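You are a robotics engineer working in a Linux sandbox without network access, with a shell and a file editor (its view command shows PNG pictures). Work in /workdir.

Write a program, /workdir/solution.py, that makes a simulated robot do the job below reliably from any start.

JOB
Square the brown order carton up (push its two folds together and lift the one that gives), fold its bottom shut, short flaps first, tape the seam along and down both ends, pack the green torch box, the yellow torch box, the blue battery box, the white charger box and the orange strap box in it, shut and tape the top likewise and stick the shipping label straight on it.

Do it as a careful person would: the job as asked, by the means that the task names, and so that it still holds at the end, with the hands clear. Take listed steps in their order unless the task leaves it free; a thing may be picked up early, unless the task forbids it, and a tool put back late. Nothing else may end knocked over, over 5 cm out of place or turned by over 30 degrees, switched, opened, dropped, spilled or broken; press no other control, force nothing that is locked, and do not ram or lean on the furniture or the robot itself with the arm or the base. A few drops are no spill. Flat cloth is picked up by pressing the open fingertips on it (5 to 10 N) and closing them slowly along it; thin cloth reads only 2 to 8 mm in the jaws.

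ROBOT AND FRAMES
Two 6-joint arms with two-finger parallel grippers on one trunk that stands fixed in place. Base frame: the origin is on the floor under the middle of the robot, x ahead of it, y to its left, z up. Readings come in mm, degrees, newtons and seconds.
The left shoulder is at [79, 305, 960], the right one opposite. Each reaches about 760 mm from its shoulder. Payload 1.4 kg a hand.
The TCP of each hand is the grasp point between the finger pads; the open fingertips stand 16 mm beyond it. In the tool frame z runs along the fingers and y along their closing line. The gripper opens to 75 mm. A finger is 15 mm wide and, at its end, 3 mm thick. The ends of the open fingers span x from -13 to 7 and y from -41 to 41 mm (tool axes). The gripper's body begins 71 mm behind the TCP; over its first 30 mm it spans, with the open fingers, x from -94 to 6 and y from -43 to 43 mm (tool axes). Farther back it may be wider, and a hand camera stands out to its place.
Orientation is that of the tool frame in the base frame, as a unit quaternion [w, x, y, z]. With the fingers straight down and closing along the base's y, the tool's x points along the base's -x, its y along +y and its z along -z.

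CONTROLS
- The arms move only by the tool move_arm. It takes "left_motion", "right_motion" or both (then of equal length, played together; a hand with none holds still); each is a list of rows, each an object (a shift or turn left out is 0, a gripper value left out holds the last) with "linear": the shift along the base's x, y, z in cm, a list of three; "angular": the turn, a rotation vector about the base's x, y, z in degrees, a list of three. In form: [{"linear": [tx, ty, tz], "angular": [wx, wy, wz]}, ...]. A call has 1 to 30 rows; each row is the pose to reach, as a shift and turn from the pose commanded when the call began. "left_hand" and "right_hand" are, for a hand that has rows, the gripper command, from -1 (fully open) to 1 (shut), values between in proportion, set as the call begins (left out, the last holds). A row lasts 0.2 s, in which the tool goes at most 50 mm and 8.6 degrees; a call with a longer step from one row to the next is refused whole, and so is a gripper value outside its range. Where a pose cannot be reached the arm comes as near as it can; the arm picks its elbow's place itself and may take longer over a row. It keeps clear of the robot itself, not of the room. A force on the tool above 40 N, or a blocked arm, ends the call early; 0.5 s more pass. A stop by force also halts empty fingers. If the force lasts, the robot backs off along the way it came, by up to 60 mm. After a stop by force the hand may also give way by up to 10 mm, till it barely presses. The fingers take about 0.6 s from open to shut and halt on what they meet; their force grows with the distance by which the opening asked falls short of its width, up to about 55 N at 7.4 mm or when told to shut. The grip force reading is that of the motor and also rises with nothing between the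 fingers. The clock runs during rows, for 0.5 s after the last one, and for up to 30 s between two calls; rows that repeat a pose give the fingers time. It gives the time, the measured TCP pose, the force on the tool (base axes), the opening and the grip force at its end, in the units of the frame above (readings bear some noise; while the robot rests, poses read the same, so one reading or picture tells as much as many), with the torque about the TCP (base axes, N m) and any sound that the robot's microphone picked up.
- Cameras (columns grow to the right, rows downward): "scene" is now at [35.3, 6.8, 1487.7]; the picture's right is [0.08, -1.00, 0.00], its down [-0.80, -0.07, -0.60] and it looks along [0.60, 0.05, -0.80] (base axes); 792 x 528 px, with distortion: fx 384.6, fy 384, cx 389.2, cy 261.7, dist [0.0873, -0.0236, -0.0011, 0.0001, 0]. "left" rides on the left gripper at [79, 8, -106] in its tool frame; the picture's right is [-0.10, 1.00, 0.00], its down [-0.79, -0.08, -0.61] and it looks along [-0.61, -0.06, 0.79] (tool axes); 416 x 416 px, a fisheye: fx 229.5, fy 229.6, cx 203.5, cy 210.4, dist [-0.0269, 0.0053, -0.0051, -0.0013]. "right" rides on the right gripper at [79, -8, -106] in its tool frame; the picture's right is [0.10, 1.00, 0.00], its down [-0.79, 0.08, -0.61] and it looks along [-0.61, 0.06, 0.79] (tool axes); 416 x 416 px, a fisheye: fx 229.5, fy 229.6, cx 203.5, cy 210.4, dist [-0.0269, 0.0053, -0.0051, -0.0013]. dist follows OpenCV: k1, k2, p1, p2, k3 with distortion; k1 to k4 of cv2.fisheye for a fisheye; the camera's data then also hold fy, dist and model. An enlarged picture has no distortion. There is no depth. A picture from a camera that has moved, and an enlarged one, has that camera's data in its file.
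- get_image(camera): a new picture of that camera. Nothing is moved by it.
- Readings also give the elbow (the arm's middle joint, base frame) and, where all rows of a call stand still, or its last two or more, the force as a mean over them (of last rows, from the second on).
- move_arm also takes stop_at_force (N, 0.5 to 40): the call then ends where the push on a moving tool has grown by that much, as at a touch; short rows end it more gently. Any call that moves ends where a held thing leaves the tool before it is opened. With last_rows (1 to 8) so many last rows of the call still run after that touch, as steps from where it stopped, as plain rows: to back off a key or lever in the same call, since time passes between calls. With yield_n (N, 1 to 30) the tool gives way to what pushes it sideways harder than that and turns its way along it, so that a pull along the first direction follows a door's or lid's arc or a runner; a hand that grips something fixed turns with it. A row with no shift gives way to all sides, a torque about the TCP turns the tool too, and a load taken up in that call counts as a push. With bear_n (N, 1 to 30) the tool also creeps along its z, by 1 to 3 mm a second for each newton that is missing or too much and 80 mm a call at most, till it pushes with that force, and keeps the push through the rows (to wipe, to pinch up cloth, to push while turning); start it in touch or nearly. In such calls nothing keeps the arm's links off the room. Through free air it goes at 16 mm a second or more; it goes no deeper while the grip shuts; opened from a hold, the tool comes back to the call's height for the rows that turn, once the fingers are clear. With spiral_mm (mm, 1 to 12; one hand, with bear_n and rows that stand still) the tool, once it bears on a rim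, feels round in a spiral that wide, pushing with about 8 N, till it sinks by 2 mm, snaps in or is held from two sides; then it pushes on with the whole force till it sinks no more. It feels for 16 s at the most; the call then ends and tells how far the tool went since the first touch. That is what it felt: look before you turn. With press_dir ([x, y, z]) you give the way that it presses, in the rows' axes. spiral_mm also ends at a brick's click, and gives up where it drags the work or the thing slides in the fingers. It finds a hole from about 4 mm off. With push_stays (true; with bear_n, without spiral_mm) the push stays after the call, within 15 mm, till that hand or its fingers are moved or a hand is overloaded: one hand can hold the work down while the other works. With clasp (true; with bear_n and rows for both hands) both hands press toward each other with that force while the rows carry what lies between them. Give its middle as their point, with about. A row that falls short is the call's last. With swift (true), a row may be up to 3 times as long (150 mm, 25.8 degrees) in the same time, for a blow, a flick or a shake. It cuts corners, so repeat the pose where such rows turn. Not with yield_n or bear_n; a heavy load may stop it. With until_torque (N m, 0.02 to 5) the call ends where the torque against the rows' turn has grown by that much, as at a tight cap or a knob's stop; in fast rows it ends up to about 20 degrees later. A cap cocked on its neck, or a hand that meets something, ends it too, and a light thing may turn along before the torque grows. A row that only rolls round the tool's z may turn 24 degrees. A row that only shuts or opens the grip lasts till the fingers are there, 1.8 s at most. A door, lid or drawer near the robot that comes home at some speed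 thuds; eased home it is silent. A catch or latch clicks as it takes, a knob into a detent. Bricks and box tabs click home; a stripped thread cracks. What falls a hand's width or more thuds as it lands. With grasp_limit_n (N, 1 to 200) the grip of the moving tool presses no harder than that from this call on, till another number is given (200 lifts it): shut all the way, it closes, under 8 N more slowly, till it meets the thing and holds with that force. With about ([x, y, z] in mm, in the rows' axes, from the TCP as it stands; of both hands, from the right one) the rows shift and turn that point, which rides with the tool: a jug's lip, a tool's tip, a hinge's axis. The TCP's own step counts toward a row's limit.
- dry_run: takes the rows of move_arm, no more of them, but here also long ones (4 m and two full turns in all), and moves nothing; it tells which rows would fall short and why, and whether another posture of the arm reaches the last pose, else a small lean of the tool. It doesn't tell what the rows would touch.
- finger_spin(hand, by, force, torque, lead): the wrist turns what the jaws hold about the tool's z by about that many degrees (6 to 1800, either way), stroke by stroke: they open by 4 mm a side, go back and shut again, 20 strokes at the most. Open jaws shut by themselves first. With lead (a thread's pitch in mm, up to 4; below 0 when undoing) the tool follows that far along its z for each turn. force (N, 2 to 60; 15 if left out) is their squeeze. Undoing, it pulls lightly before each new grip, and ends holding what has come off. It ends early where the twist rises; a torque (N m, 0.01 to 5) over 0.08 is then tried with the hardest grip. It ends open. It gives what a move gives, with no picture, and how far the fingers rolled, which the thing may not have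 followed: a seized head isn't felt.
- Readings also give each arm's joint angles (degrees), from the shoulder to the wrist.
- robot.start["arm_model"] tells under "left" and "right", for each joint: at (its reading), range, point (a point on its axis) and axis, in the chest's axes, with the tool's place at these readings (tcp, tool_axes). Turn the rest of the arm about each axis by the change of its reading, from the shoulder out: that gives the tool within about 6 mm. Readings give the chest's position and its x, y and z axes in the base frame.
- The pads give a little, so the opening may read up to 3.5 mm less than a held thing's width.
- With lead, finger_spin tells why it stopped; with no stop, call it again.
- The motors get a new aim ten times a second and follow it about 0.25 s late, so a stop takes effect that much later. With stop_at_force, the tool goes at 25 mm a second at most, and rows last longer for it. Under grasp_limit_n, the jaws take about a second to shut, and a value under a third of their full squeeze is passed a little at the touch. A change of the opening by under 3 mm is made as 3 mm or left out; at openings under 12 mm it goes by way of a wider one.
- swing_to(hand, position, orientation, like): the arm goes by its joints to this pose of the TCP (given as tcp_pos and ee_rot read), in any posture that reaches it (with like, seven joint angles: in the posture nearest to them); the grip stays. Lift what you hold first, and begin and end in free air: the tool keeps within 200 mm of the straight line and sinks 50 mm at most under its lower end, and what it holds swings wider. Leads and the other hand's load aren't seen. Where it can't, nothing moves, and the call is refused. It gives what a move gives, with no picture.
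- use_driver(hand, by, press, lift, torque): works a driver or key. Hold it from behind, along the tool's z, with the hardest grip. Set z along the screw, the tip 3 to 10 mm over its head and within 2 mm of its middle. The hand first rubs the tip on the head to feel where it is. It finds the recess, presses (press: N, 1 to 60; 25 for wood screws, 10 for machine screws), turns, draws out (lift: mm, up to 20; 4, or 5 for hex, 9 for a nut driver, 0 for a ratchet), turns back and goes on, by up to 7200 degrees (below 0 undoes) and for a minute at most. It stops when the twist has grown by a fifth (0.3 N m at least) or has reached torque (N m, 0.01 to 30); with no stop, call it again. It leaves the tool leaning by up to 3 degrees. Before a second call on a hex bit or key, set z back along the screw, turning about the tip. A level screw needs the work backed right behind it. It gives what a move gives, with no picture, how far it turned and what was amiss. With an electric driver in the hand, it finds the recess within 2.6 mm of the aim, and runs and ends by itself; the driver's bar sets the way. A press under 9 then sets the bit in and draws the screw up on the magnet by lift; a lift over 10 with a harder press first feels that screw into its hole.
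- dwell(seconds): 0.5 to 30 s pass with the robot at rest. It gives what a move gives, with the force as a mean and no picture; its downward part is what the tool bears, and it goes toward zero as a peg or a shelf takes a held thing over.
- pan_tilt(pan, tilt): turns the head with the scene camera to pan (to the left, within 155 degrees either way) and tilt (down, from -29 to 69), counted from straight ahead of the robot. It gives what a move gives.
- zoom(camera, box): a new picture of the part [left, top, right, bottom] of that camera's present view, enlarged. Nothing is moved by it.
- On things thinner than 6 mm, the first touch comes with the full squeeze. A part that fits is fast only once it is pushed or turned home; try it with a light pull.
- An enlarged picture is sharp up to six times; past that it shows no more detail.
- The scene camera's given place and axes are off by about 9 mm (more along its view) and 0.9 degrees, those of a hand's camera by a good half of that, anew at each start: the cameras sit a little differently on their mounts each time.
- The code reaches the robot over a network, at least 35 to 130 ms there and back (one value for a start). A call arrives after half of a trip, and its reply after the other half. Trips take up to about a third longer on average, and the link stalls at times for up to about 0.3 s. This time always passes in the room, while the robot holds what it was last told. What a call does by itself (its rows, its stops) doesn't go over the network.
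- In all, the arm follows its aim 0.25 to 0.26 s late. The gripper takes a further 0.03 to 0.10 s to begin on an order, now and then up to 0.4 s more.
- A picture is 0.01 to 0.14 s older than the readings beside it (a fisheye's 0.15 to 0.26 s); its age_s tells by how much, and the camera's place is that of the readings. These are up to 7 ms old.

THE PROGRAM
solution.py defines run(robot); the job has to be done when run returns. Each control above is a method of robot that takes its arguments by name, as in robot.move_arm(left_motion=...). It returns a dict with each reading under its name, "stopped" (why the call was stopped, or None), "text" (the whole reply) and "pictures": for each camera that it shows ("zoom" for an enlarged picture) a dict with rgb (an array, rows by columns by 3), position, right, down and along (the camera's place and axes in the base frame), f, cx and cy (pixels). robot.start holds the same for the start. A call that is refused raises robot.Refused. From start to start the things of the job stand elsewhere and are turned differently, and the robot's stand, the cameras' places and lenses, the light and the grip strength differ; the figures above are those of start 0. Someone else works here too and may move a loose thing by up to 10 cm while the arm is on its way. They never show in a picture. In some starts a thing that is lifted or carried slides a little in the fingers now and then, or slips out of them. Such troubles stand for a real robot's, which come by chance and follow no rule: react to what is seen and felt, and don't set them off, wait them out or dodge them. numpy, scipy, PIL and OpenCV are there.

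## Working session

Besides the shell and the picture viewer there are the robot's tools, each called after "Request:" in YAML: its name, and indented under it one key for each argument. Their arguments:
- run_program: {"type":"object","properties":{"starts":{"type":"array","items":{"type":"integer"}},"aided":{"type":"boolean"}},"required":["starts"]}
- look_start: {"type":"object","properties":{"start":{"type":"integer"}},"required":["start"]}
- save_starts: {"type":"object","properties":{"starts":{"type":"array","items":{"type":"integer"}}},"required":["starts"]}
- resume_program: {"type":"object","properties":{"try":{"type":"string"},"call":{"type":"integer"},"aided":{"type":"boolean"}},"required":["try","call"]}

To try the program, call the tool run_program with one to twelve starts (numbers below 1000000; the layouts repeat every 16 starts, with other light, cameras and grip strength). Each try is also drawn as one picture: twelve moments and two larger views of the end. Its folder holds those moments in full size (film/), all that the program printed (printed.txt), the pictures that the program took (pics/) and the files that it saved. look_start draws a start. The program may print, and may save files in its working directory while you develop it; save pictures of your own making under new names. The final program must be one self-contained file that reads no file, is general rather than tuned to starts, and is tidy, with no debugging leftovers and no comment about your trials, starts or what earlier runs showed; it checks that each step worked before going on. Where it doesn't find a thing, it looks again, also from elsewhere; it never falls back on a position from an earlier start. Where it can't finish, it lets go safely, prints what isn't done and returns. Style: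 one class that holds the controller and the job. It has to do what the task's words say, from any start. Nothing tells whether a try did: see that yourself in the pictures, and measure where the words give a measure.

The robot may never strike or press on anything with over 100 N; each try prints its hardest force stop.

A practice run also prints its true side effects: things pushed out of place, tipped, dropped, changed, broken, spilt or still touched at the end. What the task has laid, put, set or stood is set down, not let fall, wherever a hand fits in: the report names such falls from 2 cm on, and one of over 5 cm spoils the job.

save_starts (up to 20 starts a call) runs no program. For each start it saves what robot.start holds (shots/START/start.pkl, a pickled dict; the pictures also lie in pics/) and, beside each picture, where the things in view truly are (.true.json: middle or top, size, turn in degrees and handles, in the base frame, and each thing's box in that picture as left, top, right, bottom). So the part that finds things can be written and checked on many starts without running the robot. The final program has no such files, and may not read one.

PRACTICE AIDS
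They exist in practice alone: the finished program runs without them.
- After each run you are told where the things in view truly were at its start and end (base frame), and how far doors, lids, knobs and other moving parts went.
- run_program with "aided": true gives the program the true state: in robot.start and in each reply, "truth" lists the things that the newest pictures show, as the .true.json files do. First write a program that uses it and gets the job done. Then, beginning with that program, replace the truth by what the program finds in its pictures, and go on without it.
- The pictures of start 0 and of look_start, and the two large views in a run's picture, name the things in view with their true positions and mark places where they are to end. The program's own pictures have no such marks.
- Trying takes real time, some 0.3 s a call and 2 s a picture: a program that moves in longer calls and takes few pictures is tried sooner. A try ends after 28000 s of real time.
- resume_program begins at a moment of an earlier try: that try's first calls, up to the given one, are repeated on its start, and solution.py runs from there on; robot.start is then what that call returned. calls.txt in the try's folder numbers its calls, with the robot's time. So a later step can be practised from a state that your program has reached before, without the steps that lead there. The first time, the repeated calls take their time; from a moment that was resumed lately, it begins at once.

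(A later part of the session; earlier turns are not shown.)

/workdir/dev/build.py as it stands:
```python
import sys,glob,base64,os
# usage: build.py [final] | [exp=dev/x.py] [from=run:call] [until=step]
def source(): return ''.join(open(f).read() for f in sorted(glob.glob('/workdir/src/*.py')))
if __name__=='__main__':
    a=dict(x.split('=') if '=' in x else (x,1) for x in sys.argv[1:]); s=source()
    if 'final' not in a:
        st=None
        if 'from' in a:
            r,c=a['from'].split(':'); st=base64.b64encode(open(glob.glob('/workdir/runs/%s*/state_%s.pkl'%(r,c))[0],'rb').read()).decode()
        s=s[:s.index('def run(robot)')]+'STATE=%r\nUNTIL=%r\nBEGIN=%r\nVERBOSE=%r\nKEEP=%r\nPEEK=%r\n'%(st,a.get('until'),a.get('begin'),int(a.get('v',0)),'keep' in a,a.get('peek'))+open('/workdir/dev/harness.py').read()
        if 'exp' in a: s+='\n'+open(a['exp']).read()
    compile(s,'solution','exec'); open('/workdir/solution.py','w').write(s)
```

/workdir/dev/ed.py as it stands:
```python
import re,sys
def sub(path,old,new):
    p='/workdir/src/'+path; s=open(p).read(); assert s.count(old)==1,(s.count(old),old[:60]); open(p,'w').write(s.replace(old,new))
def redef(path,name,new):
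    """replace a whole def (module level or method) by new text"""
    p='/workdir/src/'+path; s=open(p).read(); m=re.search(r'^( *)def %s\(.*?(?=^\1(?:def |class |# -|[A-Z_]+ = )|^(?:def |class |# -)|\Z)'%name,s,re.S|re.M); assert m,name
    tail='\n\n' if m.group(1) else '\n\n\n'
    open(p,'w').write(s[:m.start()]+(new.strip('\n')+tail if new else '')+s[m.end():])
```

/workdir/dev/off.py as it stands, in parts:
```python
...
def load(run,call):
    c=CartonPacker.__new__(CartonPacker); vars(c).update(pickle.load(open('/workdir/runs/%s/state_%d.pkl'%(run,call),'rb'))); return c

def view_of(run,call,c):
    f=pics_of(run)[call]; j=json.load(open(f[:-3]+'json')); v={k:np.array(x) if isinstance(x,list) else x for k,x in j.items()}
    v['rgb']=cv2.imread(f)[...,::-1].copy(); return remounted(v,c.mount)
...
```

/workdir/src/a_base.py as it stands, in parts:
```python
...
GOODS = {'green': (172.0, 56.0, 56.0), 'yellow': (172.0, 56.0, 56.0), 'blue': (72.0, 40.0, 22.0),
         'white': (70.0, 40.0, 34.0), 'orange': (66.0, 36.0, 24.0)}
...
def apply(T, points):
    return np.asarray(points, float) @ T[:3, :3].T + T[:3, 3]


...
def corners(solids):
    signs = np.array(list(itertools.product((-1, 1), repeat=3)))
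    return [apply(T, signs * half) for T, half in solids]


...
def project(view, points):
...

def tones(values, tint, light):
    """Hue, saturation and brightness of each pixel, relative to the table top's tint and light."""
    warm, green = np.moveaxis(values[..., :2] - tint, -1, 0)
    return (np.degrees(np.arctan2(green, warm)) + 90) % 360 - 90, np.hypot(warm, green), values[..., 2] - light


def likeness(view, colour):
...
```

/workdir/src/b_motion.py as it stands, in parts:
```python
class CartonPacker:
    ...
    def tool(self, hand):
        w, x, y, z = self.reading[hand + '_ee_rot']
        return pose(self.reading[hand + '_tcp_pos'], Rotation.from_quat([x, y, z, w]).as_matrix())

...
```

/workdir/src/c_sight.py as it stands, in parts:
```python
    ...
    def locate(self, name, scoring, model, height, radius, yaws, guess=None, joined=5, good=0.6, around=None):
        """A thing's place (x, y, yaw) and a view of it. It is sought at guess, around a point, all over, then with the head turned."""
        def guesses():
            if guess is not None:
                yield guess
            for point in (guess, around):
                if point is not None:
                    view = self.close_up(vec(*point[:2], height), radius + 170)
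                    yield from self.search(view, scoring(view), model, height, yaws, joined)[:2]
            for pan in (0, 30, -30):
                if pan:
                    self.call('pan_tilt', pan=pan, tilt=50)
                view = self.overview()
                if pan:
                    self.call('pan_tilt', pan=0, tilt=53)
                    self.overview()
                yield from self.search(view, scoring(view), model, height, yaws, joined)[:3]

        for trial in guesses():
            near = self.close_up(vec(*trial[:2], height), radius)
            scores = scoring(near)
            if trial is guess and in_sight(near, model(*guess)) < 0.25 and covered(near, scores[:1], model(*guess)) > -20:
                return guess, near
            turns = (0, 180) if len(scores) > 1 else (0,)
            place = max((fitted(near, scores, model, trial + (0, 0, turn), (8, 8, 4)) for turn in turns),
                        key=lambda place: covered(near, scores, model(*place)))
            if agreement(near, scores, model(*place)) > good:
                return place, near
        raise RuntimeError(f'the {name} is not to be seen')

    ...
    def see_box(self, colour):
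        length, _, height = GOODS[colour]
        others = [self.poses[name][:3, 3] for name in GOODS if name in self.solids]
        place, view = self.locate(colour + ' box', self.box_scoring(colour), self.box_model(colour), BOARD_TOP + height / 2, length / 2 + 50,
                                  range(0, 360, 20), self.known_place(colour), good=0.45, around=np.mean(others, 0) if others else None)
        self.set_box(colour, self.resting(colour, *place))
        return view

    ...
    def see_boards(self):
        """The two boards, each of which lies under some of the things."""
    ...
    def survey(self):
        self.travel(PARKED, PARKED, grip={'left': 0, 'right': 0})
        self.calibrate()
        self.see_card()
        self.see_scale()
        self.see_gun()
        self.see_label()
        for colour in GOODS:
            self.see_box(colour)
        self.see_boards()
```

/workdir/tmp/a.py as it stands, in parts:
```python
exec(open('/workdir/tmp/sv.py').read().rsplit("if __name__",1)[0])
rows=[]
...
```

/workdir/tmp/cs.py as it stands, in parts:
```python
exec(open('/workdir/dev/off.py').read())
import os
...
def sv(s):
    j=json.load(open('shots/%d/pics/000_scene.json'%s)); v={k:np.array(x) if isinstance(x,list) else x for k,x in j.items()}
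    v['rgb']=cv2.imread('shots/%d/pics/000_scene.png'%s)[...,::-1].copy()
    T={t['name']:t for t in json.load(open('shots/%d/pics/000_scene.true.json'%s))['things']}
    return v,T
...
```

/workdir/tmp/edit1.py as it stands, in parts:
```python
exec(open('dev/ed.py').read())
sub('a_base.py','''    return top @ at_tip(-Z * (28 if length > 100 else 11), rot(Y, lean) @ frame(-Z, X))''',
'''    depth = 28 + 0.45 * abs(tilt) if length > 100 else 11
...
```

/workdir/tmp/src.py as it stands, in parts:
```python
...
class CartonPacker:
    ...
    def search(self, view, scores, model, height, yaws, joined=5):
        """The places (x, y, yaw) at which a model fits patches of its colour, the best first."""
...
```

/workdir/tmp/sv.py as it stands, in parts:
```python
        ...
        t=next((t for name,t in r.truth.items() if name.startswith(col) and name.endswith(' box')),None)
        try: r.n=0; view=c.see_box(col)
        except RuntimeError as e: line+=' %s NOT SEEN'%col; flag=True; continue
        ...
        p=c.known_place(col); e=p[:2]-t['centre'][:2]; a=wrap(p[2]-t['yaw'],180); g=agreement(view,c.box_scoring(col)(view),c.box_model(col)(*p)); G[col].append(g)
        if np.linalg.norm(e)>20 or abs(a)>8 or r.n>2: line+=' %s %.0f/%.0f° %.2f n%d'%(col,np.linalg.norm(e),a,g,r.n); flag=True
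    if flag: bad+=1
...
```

View /workdir/tmp/s.png

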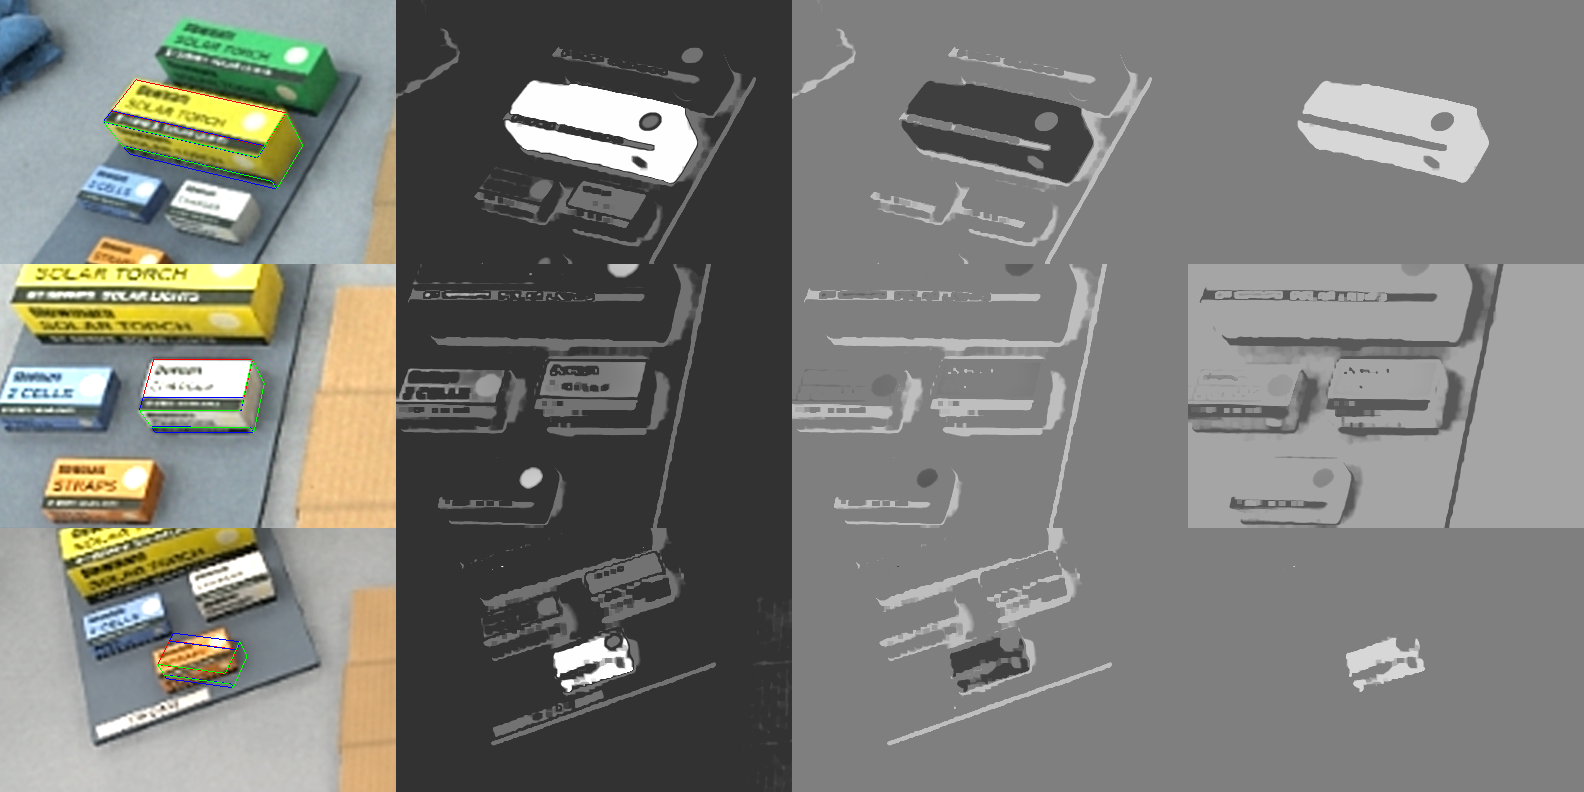

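```bash
cd /workdir; cat > tmp/e.py <<'E'
exec(open('/workdir/dev/ed.py').read())
redef('a_base.py','tones','''def tones(values, tint, light):
    """Hue, saturation and brightness of each pixel, relative to the table top's tint and light."""
    warm, green = np.moveaxis(values[..., :2] - tint, -1, 0)
    brightness = values[..., 2] + (4 * (values[..., 2] - 5.5)).clip(0)  # what reads as full white is brighter still
    return (np.degrees(np.arctan2(green, warm)) + 90) % 360 - 90, np.hypot(warm, green), brightness - light
''')
sub('c_sight.py',"""            turns = (0, 180) if len(scores) > 1 else (0,)
""","""            turns = (0, 180, 30, 210, -30, 150) if len(scores) > 1 else (0,)
""")
sub('c_sight.py',"""        for colour in GOODS:
            self.see_box(colour)
        self.see_boards()""","""        for colour in 2 * list(GOODS):  # the second time it is known which box hides which
            self.see_box(colour)
        self.see_boards()""")
E
python3 tmp/e.py; sed -i 's/    for col in GOODS:\n        t=next/XX/' tmp/sv.py; python3 - <<'E'
s=open('/workdir/tmp/sv.py').read()
s=s.replace("try: r.n=0; view=c.see_box(col)","try: r.n=0; view=c.see_box(col); n=r.n; view=c.see_box(col) if col=='yellow' else view; r.n=n").replace("np.linalg.norm(e)>20 or abs(a)>8 or r.n>2","np.linalg.norm(e)>9 or abs(a)>5 or r.n>3")
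open('/workdir/tmp/sv.py','w').write(s)
E
export OMP_NUM_THREADS=1; (python3 tmp/sv.py 1.0 99 > tmp/o1.txt 2>&1 &  python3 tmp/sv.py 1.15 99 > tmp/o2.txt 2>&1; wait); cat tmp/o1.txt tmp/o2.txt | sed 's/np.float64//g'
```

```text
127_start20  green 17/1° 0.95 n2
138_start48  green 14/0° 0.88 n2
138_start52  green 15/0° 0.94 n2
138_start58  orange 10/1° 0.94 n2
138_start59  blue 13/0° 0.85 n2
bad 5 of 23 {'green': ((0.88), (0.97)), 'yellow': ((0.55), (0.73)), 'blue': ((0.85), (0.9)), 'white': ((0.63), (0.8)), 'orange': ((0.71), (0.84))}
127_start20  green 17/1° 0.96 n2
138_start48  green 14/0° 0.89 n2
138_start52  green 15/0° 0.95 n2
138_start58  orange 9/1° 0.92 n2
138_start59  blue 13/0° 0.83 n2
bad 5 of 23 {'green': ((0.89), (0.96)), 'yellow': ((0.57), (0.7)), 'blue': ((0.75), (0.89)), 'white': ((0.66), (0.79)), 'orange': ((0.54), (0.84))}
```

```bash
cd /workdir; cat dev/lg.sh dev/fo.sh; bash dev/fo.sh 138_start49 'fold bottom' | cut -c1-230 | head -60
```

```text
#!/bin/bash
# usage: lg.sh run [egrep pattern] [width]
grep -vE "^#[0-9]+ (zoom|get_image)" /workdir/runs/$1*/log.txt | grep -E "${2:-.}" | sed -E "s/<(main|go):[0-9]+//; s/ g \[.*//; s/(kw|lw|rw) [-0-9.]+ ?//g; s/array\(//; s/  +/ /g" | cut -c1-${3:-210}
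#!/bin/bash
# usage: fo.sh run from-pattern  : flap log
sed -n "/$2/,\$p" /workdir/runs/$1/log.txt | grep -E "zoom|push|fold_flaps|Trouble|!" | sed -E 's/<(fold|succ|see|locate)[a-z_]*:[0-9]+//g; s/close_up:[0-9]+//; s/ w [0-9.]+ q.*//; s/(kw|lw|rw|ltf|rtf) [-0-9.]+ ?//g; s/\.0\b//g; s/[][(),'"'"']//g; s/  +/ /g' | cut -c1-130
```

```bash
cd /workdir; for s in 49 51; do echo == $s; awk -F'[# ]' '$2>=96 && $2<=150' runs/138_start$s/log.txt | grep -v "get_image" | sed -E 's/<(fold_from|fold_fl|succ|see|locate|main)[a-z_]*:[0-9]+//g; s/close_up:[0-9]+//; s/\.0\b//g; s/[][(),'"'"']//g; s/  +/ /g' | cut -c1-250 | head -44; done
```

```text
== 49
#96 zoom 315 -9 879 -89 90 kbf -3.3 kw 88.1 fbf -1.5 ftf 0.2 lbf 0.4 lw 91.9 rbf 1.4 rw 91.9
#96 see_carton 410.1 -6.1 1.6 91.2 err array 3.1 -2.6 -0.8 0.2 91.9
#97 travel:829<reach_for:1118 l p 313.7 168.2 1001.1 lag -1. -0.7 0. F 0.5 0.3 -0.2 w 70.3 q -2 -28 146 11 25 -36
#98 travel:829<reach_for:1118 r p 371.3 -190.2 995. lag 0.8 -0.1 -0.4 F 0.7 -0.3 0.6 w 0 q -3 18 94 88 28 -112
#99 zoom 315 -9 879 -89 90 kbf -3.3 fbf -1.5 lbf 0.4 ltf -0 lw 91.9 rbf 1.4 rtf -0 rw 91.9
#99 see_carton 409.8 -4. 1.3 92.5 err array 2.8 -0.5 -0.8 -0.1 91.9
#100 fold_short_flaps:1395 l p 319.9 94.5 980.1 lag -14.3 -1.6 -16.4 F -0.6 4.4 5.7 w 70 q 13 -13 142 -3 25 -34
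#100 fold_short_flaps:1395 r p 378.3 -115.5 974. lag -13.2 15.8 3.3 F 1.5 -6.3 1.4 w 0 q 12 12 102 56 35 -79
#101 zoom 308 -5 879 -91 90 kbf -8.5 kw 75.4 fbf -2.3 lbf 35.9 lw 104.6 rbf 16.3 rtf -0 rw 104.6
#101 see_carton 401.5 15.5 -1.4 103.9 err array 4. -1.5 -0.8 -0.7 104.6
#102 fold_short_flaps:1403 l p 319. 94. 979.5 lag -20.8 -2.4 -17.2 F -0.7 4.6 4.3 w 70.3 q 13 -13 142 -2 25 -34
#102 fold_short_flaps:1403 r p 382.4 -114.4 975.5 lag -9.4 14.5 2.8 F -0.1 -4.2 1.3 w 0 q 13 12 101 56 35 -79
#103 zoom 308 -5 879 -91 90 kbf -8.8 kw 75.4 fbf -2.3 lbf 36.6 lw 104.6 rbf 16 rtf -0 rw 104.6
#103 see_carton 401.9 15.2 -1.2 103.9 err array 4.9 -1.8 -0.8 -0.7 104.6
#104 fold_short_flaps:1403 l p 316.9 93.3 979.1 lag -23.4 -2.4 -17.6 F 0.9 4.7 4.4 w 70.3 q 13 -13 142 -2 24 -34
#104 fold_short_flaps:1403 r p 387.1 -113.1 976.3 lag -9.2 12.9 2.8 F 0.9 -4.4 0.6 w 0 q 13 11 102 54 35 -79
#105 zoom 305 -5 879 -91 90 kbf -9.1 kw 75.5 fbf -2.1 lbf 37.6 lw 104.5 rbf 15.6 rtf -0 rw 104.5
#105 see_carton 400.6 14.9 -1.5 104.1 err array 6.1 -1.6 -0.8 -0.8 104.5
#106 fold_short_flaps:1403 l p 312.6 92.5 978.8 lag -23.6 -2.3 -18. F 1.5 4.4 3.9 w 70.3 q 14 -13 142 -1 23 -34
#106 fold_short_flaps:1403 r p 390.2 -112.5 977.1 lag -7.2 12. 2.8 F 0.1 -3.5 0.5 w 0 q 13 12 101 53 35 -79
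#107 zoom 301 -5 879 -91 90 kbf -9 kw 76.2 fbf -1.8 lbf 38.7 lw 103.8 rbf 15.1 rtf -0 rw 103.8
#107 see_carton 397.3 14. -1.8 103.9 err array 6.8 -1.5 -0.8 -1.2 103.8
#108 fold_short_flaps:1403 l p 308. 91.9 979. lag -23.6 -2.4 -18.8 F 0.7 3.6 5.4 w 70.3 q 14 -13 143 0 23 -34
#108 fold_short_flaps:1403 r p 395. -111.7 978.1 lag -7.1 10.9 2.8 F -0.5 -4.1 0.2 w 0 q 13 12 101 52 35 -79
#109 zoom 298 -5 878 -91 89 kbf -9.2 kw 76.5 fbf -1.5 lbf 39.8 lw 103.5 rbf 14.5 rtf -0 rw 103.5
#109 see_carton 397.2 13.1 -1.2 103.9 err array 9.7 -2.4 -1.8 -0.6 103.5
#110 fold_short_flaps:1403 l p 304.5 91.2 978.8 lag -24.7 -2.3 -19.2 F 0.9 4.8 4.3 w 70.3 q 14 -13 143 -1 22 -34
#110 fold_short_flaps:1403 r p 398.9 -111.8 979.5 lag -5.9 10.7 2.4 F -0.9 -4.4 0.1 w 0 q 12 12 101 52 35 -80
#111 zoom 296 -5 878 -91 88 kbf -9.4 kw 76.8 fbf -1.5 lbf 41 lw 103.2 rbf 13.5 rtf -0 rw 103.2
#111 see_carton 398.1 12. -0.4 103.9 err array12.6 -3. -2.8 0.2 103.2
#112 fold_short_flaps:1403 l p 304.5 91.2 978.7 lag -24.7 -2.3 -19.1 F 0.1 3.5 5.4 w 70.3 q 14 -13 143 -1 22 -34
#112 fold_short_flaps:1403 r p 398.9 -111.7 979.5 lag -5.9 10.6 2.4 F -0.1 -4. -0.2 w 0 q 12 12 101 52 35 -80
#113 zoom 296 -5 878 -91 88 kbf -9.4 kw 76.8 fbf -1.5 lbf 41.1 lw 103.2 rbf 13.5 rtf -0 rw 103.2
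#113 see_carton 397.6 12.2 -1.2 104.1 err array12.1 -2.8 -2.8 -0.5 103.2
#114 fold_short_flaps:1403 l p 304.4 91.1 978.7 lag -24.6 -2.2 -19.1 F 1.3 3.4 5.8 w 70.3 q 14 -13 143 -1 22 -34
#114 fold_short_flaps:1403 r p 399. -111.7 979.6 lag -6. 10.6 2.3 F 0.1 -4.2 0.8 w 0 q 12 12 101 52 35 -80
#115 zoom 295 -5 878 -91 88 kbf -9.4 kw 76.8 fbf -1.5 lbf 41.1 lw 103.2 rbf 13.4 rtf -0 rw 103.2
#115 see_carton 397.8 11.9 -0.6 104 err array12.8 -3.1 -2.8 -0.2 103.2
#116 fold_short_flaps:1403 l p 304.3 91.1 978.7 lag -24.5 -2.2 -19.1 F 0.6 4.2 5.1 w 70.3 q 14 -13 143 -1 22 -34
#116 fold_short_flaps:1403 r p 399. -111.7 979.6 lag -6.1 10.6 2.3 F 0. -3.3 -0.5 w 0 q 12 12 101 51 35 -79
#117 zoom 295 -5 878 -91 88 kbf -9.4 kw 76.8 fbf -1.5 lbf 41.2 lw 103.2 rbf 13.4 rtf -0 rw 103.2
#117 see_carton 397.5 12.2 -1.1 104 err array12.5 -2.8 -2.8 -0.7 103.2
#118 fold_short_flaps:1403 l p 304.2 91. 978.6 lag -24.3 -2.1 -19. F 1.2 3.7 5.9 w 70.3 q 14 -13 143 0 22 -34
#118 fold_short_flaps:1403 r p 399. -111.7 979.6 lag -6.1 10.6 2.3 F -0.2 -3.5 1.2 w 0 q 12 12 101 51 35 -79
== 51
#96 spread_flaps:1374 l p 523.4 37.9 1010.3 lag 26. 15.1 0.3 F -6.5 -0.6 1.2 w 0 q 26 34 61 47 72 -23
#96 spread_flaps:1374 r p 308.6 6.4 1005.7 lag -34.4 -9.3 -7.9 F 6.1 0.5 1.7 w 0 q 44 13 87 58 63 -46
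#97 spread_flaps:1375 l p 493. 36.2 1058.8 lag -1.4 -1.2 4.8 F -0.6 -0.5 -1.8 w 0 q 27 33 50 61 70 -25
#97 spread_flaps:1375 r p 342.8 14.8 1065.5 lag 1.2 -0.1 -1.4 F -1.5 -1.5 -0.8 w 0 q 42 21 62 72 64 -44
#98 zoom 322 -3 875 -91 89 kbf -3.7 kw 87.3 fbf -1.3 ftf -0.2 lbf -0 lw 92.7 rbf 0.1 rw 92.7
#98 see_carton 416.9 -2.6 -1.2 92 err array 2.9 -2.6 1.2 0.2 92.7
#99 travel:829<reach_for:1118 l p 330.7 174.8 1001.9 lag -2.9 0.6 -0.7 F 1. 1. 0.4 w 70.1 q -4 -20 139 17 21 -44
#100 travel:829<reach_for:1118 r p 370.5 -184.4 995.1 lag -0.2 -0.5 -0.7 F 0.6 0.1 0.7 w 0 q -3 16 97 83 26 -107
#101 zoom 322 -3 875 -91 89 kbf -3.7 fbf -1.3 lbf -0 ltf 0 lw 92.7 rbf 0.1 rtf 1.4 rw 92.7
#101 see_carton 416.2 -1. -1.9 93.1 err array 2.2 -1. 1.2 -0.5 92.7
#102 fold_short_flaps:1395 l p 333.3 103.8 978.4 lag -15.2 -3.5 -13.7 F 0.6 4.4 3.9 w 70.1 q 10 -8 137 7 21 -44
#102 fold_short_flaps:1395 r p 375.7 -109.2 975.1 lag -9.6 14.6 1.8 F 1.8 -6.8 2.7 w 0 q 13 9 105 50 35 -71
#103 zoom 319 8 875 -92 88 kbf -7.3 kw 77.8 fbf -1.3 lbf 37.6 lw 102.2 rbf 14 rtf -2.3 rw 102.2
#103 see_carton 413.6 23.6 -2.3 102.2 err array 4.1 -0.9 1.2 -0.7 102.2
#104 fold_short_flaps:1403 l p 329.3 103.1 978.3 lag -18. -4. -14.6 F -0.3 3.1 4.2 w 70.1 q 10 -8 136 9 21 -45
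#104 fold_short_flaps:1403 r p 383.3 -108.9 975.4 lag -9.3 13.6 2.6 F 0.8 -4.8 0.9 w 0 q 13 9 105 48 36 -71
#105 zoom 317 8 874 -92 87 kbf -7.5 kw 78.1 fbf -1.3 lbf 39 lw 101.9 rbf 13 rtf -2.3 rw 101.9
#105 see_carton 413.3 22.7 -2.2 102 err array 5.8 -1.3 0.2 -0.7 101.9
#106 fold_short_flaps:1403 l p 325.6 101.4 978. lag -18.6 -3. -15. F 1. 3.3 4.4 w 70.1 q 11 -8 136 9 20 -44
#106 fold_short_flaps:1403 r p 386.7 -108.9 975. lag -7.6 13.2 4. F 1.5 -4.4 0.7 w 0 q 14 9 105 47 37 -71
#107 zoom 315 8 874 -92 86 kbf -8 kw 78.4 fbf -1.3 lbf 41 lw 101.6 rbf 11.8 rtf -2.3 rw 101.6
#107 see_carton 413.1 22. -1.7 101.7 err array 7.6 -1.5 -1.8 -0.1 101.6
#108 fold_short_flaps:1403 l p 321.2 100. 977.5 lag -18.5 -2.3 -15. F 0. 3.9 3.8 w 70.1 q 11 -8 136 10 19 -44
#108 fold_short_flaps:1403 r p 390.4 -109. 975.9 lag -6.1 12.7 4.1 F -0.5 -4.3 1.2 w 0 q 14 9 105 47 37 -72
#109 zoom 312 8 874 -92 85 kbf -8.4 kw 78.5 fbf -1.3 lbf 42.8 lw 101.5 rbf 10.8 rtf -2.2 rw 101.5
#109 see_carton 412.2 21.7 -1.4 101.7 err array 9.7 -1.8 -2.8 0.1 101.5
#110 fold_short_flaps:1403 l p 317.2 98.9 977.5 lag -18.8 -1.8 -15.4 F 1.3 3.3 5. w 70.1 q 11 -8 136 11 18 -44
#110 fold_short_flaps:1403 r p 394.6 -109.4 977.6 lag -5.2 12.5 3.4 F -0.7 -3.9 1.1 w 0 q 13 9 105 46 37 -72
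#111 zoom 309 8 873 -92 84 kbf -8.4 kw 79 fbf -1.3 lbf 43.9 lw 101 rbf 9.9 rtf -2 rw 101
#111 see_carton 410.5 20.4 -1.1 101.2 err array11. -2.1 -4.8 0.5 101
#112 fold_short_flaps:1403 l p 311.3 97.3 977.7 lag -17. -0.8 -16. F -0.2 3.3 4.5 w 70.1 q 11 -8 136 12 17 -44
#112 fold_short_flaps:1403 r p 400.8 -108.7 979.6 lag -6.3 11.2 2.6 F 0.3 -3.6 0.5 w 0 q 13 9 105 44 37 -72
#113 zoom 306 7 873 -92 82 kbf -9 kw 78.9 fbf -1.3 lbf 45.5 lw 101.1 rbf 9.5 rtf -1.6 rw 101.1
#113 see_carton 409.6 18.7 0.5 100.4 err array14.1 -3.3 -6.2 2.1 101.1
#114 fold_short_flaps:1403 l p 311.2 97.2 977.7 lag -17. -0.7 -16. F -0.5 3.2 4.6 w 70.1 q 11 -8 137 11 17 -44
#114 fold_short_flaps:1403 r p 400.8 -108.7 979.6 lag -6.3 11.2 2.6 F 1. -3.4 -0.4 w 0 q 13 9 105 44 37 -72
#115 zoom 306 7 873 -92 82 kbf -9.1 kw 78.9 fbf -1.3 lbf 45.5 lw 101.1 rbf 9.4 rtf -1.6 rw 101.1
#115 see_carton 409.9 18.7 0.4 100.4 err array14.4 -3.3 -6.2 1.9 101.1
#116 fold_short_flaps:1403 l p 311.1 97.2 977.6 lag -16.8 -0.7 -15.9 F -0.4 3.1 3.8 w 70.1 q 11 -8 137 11 17 -44
#116 fold_short_flaps:1403 r p 400.8 -108.7 979.6 lag -6.3 11.2 2.6 F 1.6 -3.7 0.9 w 0 q 13 9 105 44 37 -72
#117 zoom 306 7 873 -92 82 kbf -9.1 kw 78.9 fbf -1.3 lbf 45.6 lw 101.1 rbf 9.4 rtf -1.6 rw 101.1
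#117 see_carton 409.9 18.7 0.4 100.4 err array14.4 -3.3 -6.2 1.9 101.1
#118 fold_short_flaps:1403 l p 311. 97.2 977.6 lag -16.7 -0.7 -15.9 F 0.7 3.3 4.6 w 70.1 q 11 -8 137 12 17 -44
#118 fold_short_flaps:1403 r p 400.8 -108.7 979.6 lag -6.3 11.2 2.6 F 0.8 -2.9 0.2 w 0 q 13 9 105 44 37 -72
```

```bash
cd /workdir; cat > tmp/sf.py <<'E'
import re,sys,glob,os
def f(l,k):
    m=re.search(r'\b'+k+r' (-?[\d.]+)',l); return float(m.group(1)) if m else None
for d in sys.argv[1:]:
  for run in sorted(glob.glob('/workdir/runs/%s*'%d)):
    if not os.path.exists(run+'/log.txt'): continue
    L=open(run+'/log.txt').read().split('\n'); st={}; prev=None; out=None; pos=None
    for i,l in enumerate(L):
        if ' zoom ' in l:
            for k in 'kbf fbf lbf rbf lw'.split():
                if f(l,k) is not None: st[k]=f(l,k)
        if re.match(r'#\d+ see_carton',l):
            a=[float(x) for x in re.findall(r'-?\d+\.?\d*',l.split('see_carton')[1])]
            if out=='wait': 
                print(os.path.basename(run),'before',prev,'after',dict(st),'dy %.0f'%(a[1]-a[5]-pos[1]),'dx %.0f'%(a[0]-a[4]-pos[0]),lags); break
            pos=(a[0]-a[4],a[1]-a[5]) if len(a)>6 else None
        if 'fold_short_flaps' in l and 'travel' not in l and out is None and ' l ' in l.replace("'"," "):
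            prev=dict(st); out='wait'; lags=[re.sub(r'\s+',' ',re.search(r'lag \[(.*?)\]',x).group(1)) for x in L[i:i+2]]
E
python3 tmp/sf.py 12 13 | sed "s/'//g; s/[{}:,]//g" | cut -c1-200; python3 dev/picn.py 4 480 138_start49:99,101 138_start48:99,101 138_start51:101,103 138_start52:99,101
```

```text
130_start24 before kbf -2.9 fbf -1.5 lbf 0.0 rbf -0.0 lw 93.5 after kbf -2.8 fbf -1.5 lbf 35.3 rbf 33.4 lw 93.5 dy 0 dx 1 [ -9.8 0.2 -17.2 -3.3 5.5 -7.4]
131_start24 before kbf -2.9 fbf -1.5 lbf 0.0 rbf -0.0 lw 93.5 after kbf -2.8 fbf -1.5 lbf 35.8 rbf 33.0 lw 93.5 dy 0 dx 1 [ -9.2 0.3 -17.2 -3.7 5.8 -7.5]
133_start24 before kbf -2.9 fbf -1.5 lbf 0.0 rbf -0.0 lw 93.5 after kbf -2.8 fbf -1.5 lbf 35.7 rbf 33.4 lw 93.5 dy 0 dx 1 [ -9.5 0.5 -17.1 -3.4 5.5 -7.1]
136_start16 before kbf -3.5 fbf -1.4 rbf -0.0 lbf 0.0 lw 89.6 after kbf -3.5 fbf -1.4 rbf 36.6 lbf 40.2 lw 89.8 dy 0 dx 0 [ -9.3 0.8 -16.2 -4.5 5.9 -8.4]
136_start18 before kbf -1.5 fbf -1.5 lbf -0.0 lw 90.7 rbf -0.0 after kbf -1.5 fbf -1.5 lbf 40.5 lw 90.7 rbf 38.0 dy 0 dx 0 [ -8.8 -0.5 -15.7 -7. 7.2 -8.4]
136_start24 before kbf -4.9 lbf 0.0 lw 84.1 fbf -1.5 rbf -0.0 after kbf -4.9 lbf 39.4 lw 86.5 fbf -1.5 rbf 31.1 dy -4 dx 1 [ -9.5 0.9 -16.6 -3.4 8.1 -4.3]
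136_start31 before kbf -1.4 fbf -1.3 lbf -1.1 lw 89.6 rbf 0.5 after kbf -1.4 fbf -1.3 lbf 37.8 lw 89.6 rbf 32.7 dy 0 dx 2 [ -7. -0.3 -16.6 -3. 5.5 -7.6]
137_start18 before kbf -1.5 fbf -1.4 lbf 0.0 lw 90.2 rbf -0.0 after kbf -1.5 fbf -1.4 lbf 40.9 lw 90.1 rbf 38.6 dy 0 dx 0 [ -8.6 -0.7 -16.  -6.7 6.4 -8.3]
137_start24 before kbf -4.5 fbf -1.5 lbf 0.0 lw 84.6 rbf -0.1 after kbf -4.5 fbf -1.5 lbf 38.1 lw 87.8 rbf 35.0 dy -5 dx 2 [ -9.3 1.2 -15.8 -3.6 4.8 -5.5]
137_start26 before kbf -3.0 fbf -1.4 rbf -0.0 lbf -0.0 lw 83.2 after kbf -3.0 fbf -1.4 rbf 44.9 lbf 43.3 lw 86.9 dy -5 dx 4 [-10.2 0.7 -15.4 -6. 4.4 -8. ]
138_start48 before kbf -2.9 rbf -0.0 fbf -1.4 lbf 0.0 lw 90.0 after kbf -2.9 rbf 36.1 fbf -1.4 lbf 38.5 lw 90.0 dy -0 dx 0 [ -9.9 0.8 -16.4 -5. 5.3 -7.4]
138_start49 before kbf -3.3 fbf -1.5 lbf 0.4 lw 91.9 rbf 1.4 after kbf -8.5 fbf -2.3 lbf 35.9 lw 104.6 rbf 16.3 dy 20 dx -10 [-14.3 -1.6 -16.4 -13.2 15.8 3.3]
138_start50 before kbf -1.5 fbf -1.5 lbf 0.0 lw 91.2 rbf -0.0 after kbf -1.5 fbf -1.5 lbf 40.1 lw 91.3 rbf 35.6 dy 1 dx 0 [ -9.7 -1.2 -15.5 -7. 9. -8.7]
138_start51 before kbf -3.7 fbf -1.3 rbf 0.1 lbf -0.0 lw 92.7 after kbf -7.3 fbf -1.3 rbf 14.0 lbf 37.6 lw 102.2 dy 24 dx -4 [-15.2 -3.5 -13.7 -9.6 14.6 1.8]
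138_start52 before kbf -3.5 fbf -1.5 rbf -0.0 lbf 0.0 lw 85.4 after kbf -3.5 fbf -1.5 rbf 34.5 lbf 44.0 lw 88.4 dy -4 dx 2 [ -9.6 -1.3 -15.6 -5. 6.8 -6.7]
138_start53 before kbf -2.9 fbf -1.2 lbf 0.0 lw 87.6 rbf -0.0 after kbf -2.9 fbf -1.2 lbf 38.9 lw 87.8 rbf 35.6 dy -1 dx 0 [ -9.3 1.6 -15.7 -4.4 4.9 -8.1]
138_start55 before kbf -3.3 fbf -1.4 lbf 0.0 lw 88.5 rbf -0.0 after kbf -3.3 fbf -1.4 lbf 39.2 lw 88.5 rbf 36.5 dy 0 dx 1 [ -9.4 1.2 -15.4 -5.1 6.5 -5.3]
138_start56 before kbf -5.5 fbf -1.5 lbf 0.1 lw 83.2 rbf -0.0 after kbf -5.5 fbf -1.5 lbf 38.1 lw 87.2 rbf 32.4 dy -6 dx 3 [ -9.8 1.3 -16.  -4.5 7.5 -6.5]
138_start58 before kbf -1.5 fbf -1.5 rbf -0.0 lbf 0.0 lw 83.6 after kbf -1.5 fbf -1.5 rbf 43.5 lbf 42.5 lw 87.1 dy -5 dx 3 [-10.1 0.1 -16.3 -5.7 5.4 -8.1]
138_start59 before kbf -3.9 fbf -1.4 rbf -0.0 lbf 0.0 lw 85.5 after kbf -3.9 fbf -1.4 rbf 36.4 lbf 43.0 lw 87.5 dy -2 dx 2 [ -9.8 -0.4 -15.2 -4.6 7.2 -7. ]
138_start62 before kbf -1.4 fbf -1.4 lbf 0.1 lw 87.7 rbf -0.1 after kbf -1.4 fbf -1.4 lbf 41.0 lw 88.9 rbf 34.8 dy -2 dx 0 [ -9.8 0.8 -13.8 -5.4 7.3 -7.2]
```

View /workdir/tmp/s.png

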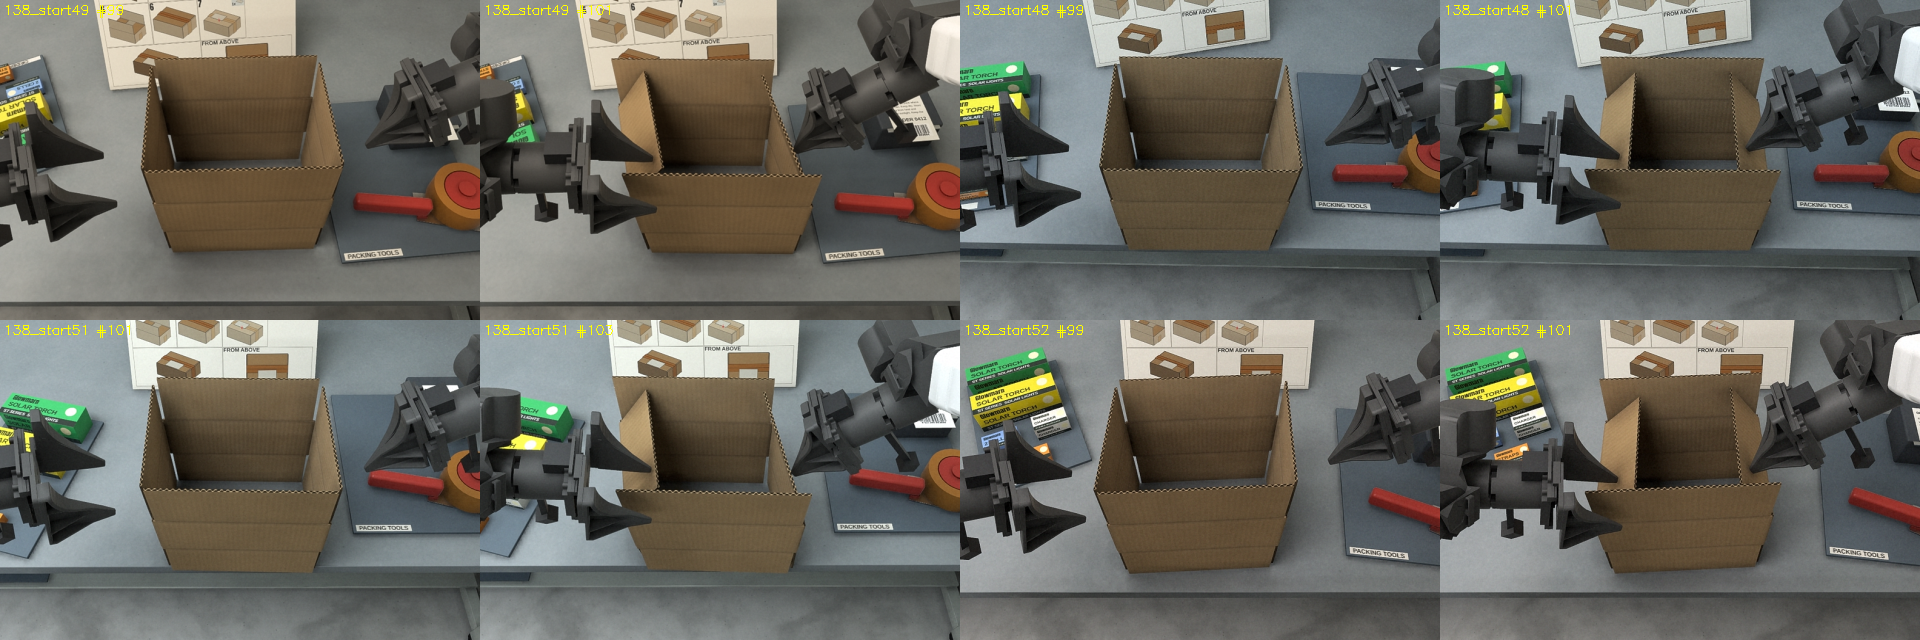

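```bash
cd /workdir; sed -n 276,335p src/a_base.py; cat > tmp/a.py <<'E'
exec(open('/workdir/dev/off.py').read())
ims=[]
for run,call in (('138_start49',99),('138_start51',101),('138_start48',99),('138_start56',None),('138_start53',None),('138_start50',None)):
    L=open('/workdir/runs/%s/log.txt'%run).read()
    n=int(re.search(r'#(\d+) .*fold_short_flaps:1395',L).group(1))-1
    c=load(run,n); v=view_of(run,n,c); im=v['rgb'][...,::-1].copy()
    for h,ys in (('left',(-36,36)),('right',(0,))):
        for y in ys:
            p=project(v,apply(c.tool(h),(-3,y,16))); cv2.circle(im,tuple(p.round().astype(int)),3,(0,0,255),-1)
    for P in corners(c.solids['carton']):
        for p in project(v,P): cv2.circle(im,tuple(p.round().astype(int)),1,(0,255,255),-1)
    cv2.putText(im,run,(40,110),0,.6,(0,255,255),1); ims.append(im[80:400,30:780])
cv2.imwrite('tmp/s.png',np.vstack([np.hstack(ims[i:i+2]) for i in (0,2,4)]))
E
python3 tmp/a.py
```

```text
    low = np.maximum(JOINT_LOW, (-180, -180, 20, -180, 0, -180))
    nearest = least_squares(miss, q.clip(low + 1, JOINT_HIGH - 1), bounds=(low + 0.1, JOINT_HIGH - 0.1))
    if np.linalg.norm(nearest.fun) > 10:
        raise RuntimeError(f'the {hand} arm does not reach that far')
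    return forward(hand, nearest.x)


def hand_beads(hand, opening):
    camera = (85, 8 * SIDE[hand], -118)
    parts = [((-44, 0, -170), (-44, 0, -95), 31), ((-20, -20, -80), (-20, 20, -80), 27), ((-68, -20, -80), (-68, 20, -80), 27),
             ((-90, 0, -112), (-90, 0, -112), 22), (camera, camera, 24), ((15, 0, -118), (55, 0, -118), 14)]
    for side in (1, -1):
        for back, z, out, radius in ((-72, -55, 10, 15), (-38, -33, 6, 12), (-20, -12, 3, 8), (0, 9, 1, 6)):
            y = side * (opening / 2 + out)
            parts.append(((back, y, z), (7 - radius, y, z), radius))
    return strung(*parts)


def at_tip(tip, R, x=-3.0, y=0.0):
    """Tool pose that has the given point of its fingertips at tip."""
    return pose(tip - R @ vec(x, y, 16), R)


# ---------------------------------------------------------------- the things

def carton_solids(body, shear, upper, lower):
    """Walls and flaps. body is at the middle of the walls, with z along the tube and y along its length."""
    across, along = WIDTH / 2 * np.sin(np.radians(shear)), WIDTH / 2 * np.cos(np.radians(shear))
    walls = ((level(-across, along, 180, 0), LENGTH, DEPTH), (level(across, -along, 0, 0), LENGTH, DEPTH),
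             (level(0, LENGTH / 2, shear, 0), WIDTH, DEPTH - 8), (level(0, -LENGTH / 2, shear + 180, 0), WIDTH, DEPTH - 8))
    solids = []
    for (wall, span, depth), up, down in zip(walls, upper, lower):
        wall = body @ wall @ pose((CARD / 2, 0, 0))
        solids.append(solid(wall, (0, 0, 0), (CARD, span + CARD, depth)))
        for end, angle in ((1, up), (-1, down)):
            hinge = wall @ pose((0, 0, end * depth / 2), rot(Y, -end * angle))
            solids.append(solid(hinge, (0, 0, end * FLAP / 2), (CARD, span - 3, FLAP)))
    return solids


def on_flap(angle, reach, off=5.0):
    """How far inward and upward of its crease a point lies that is just off a flap's outer face."""
    sin, cos = np.sin(np.radians(angle)), np.cos(np.radians(angle))
    return reach * sin - off * cos, reach * cos + off * sin


def into_flap(angle, inward):
    return inward * np.cos(np.radians(angle)) - Z * np.sin(np.radians(angle))


def over_end(hand, tip, pitch, slew, roll=0.0, across=0.0):
    """A hand that points in over its end of the carton; tip lies `across` from its jaws' middle, toward the far side."""
    side = SIDE[hand]
    return at_tip(tip, rot(Z, side * slew) @ rot(X, side * pitch) @ rot(Y, roll) @ frame(-side * Y, -Z), 5, side * across)


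def gun_on_seam(y, z, lean, slew, tilt):
    """The gun with its roller at (y, z), leaning ahead along the seam."""
    R = rot(Z, slew) @ rot(Y, tilt) @ rot(X, -lean) @ frame(-X, -Z)
    return pose(vec(0, y, z) - R @ ROLLER, R)
```

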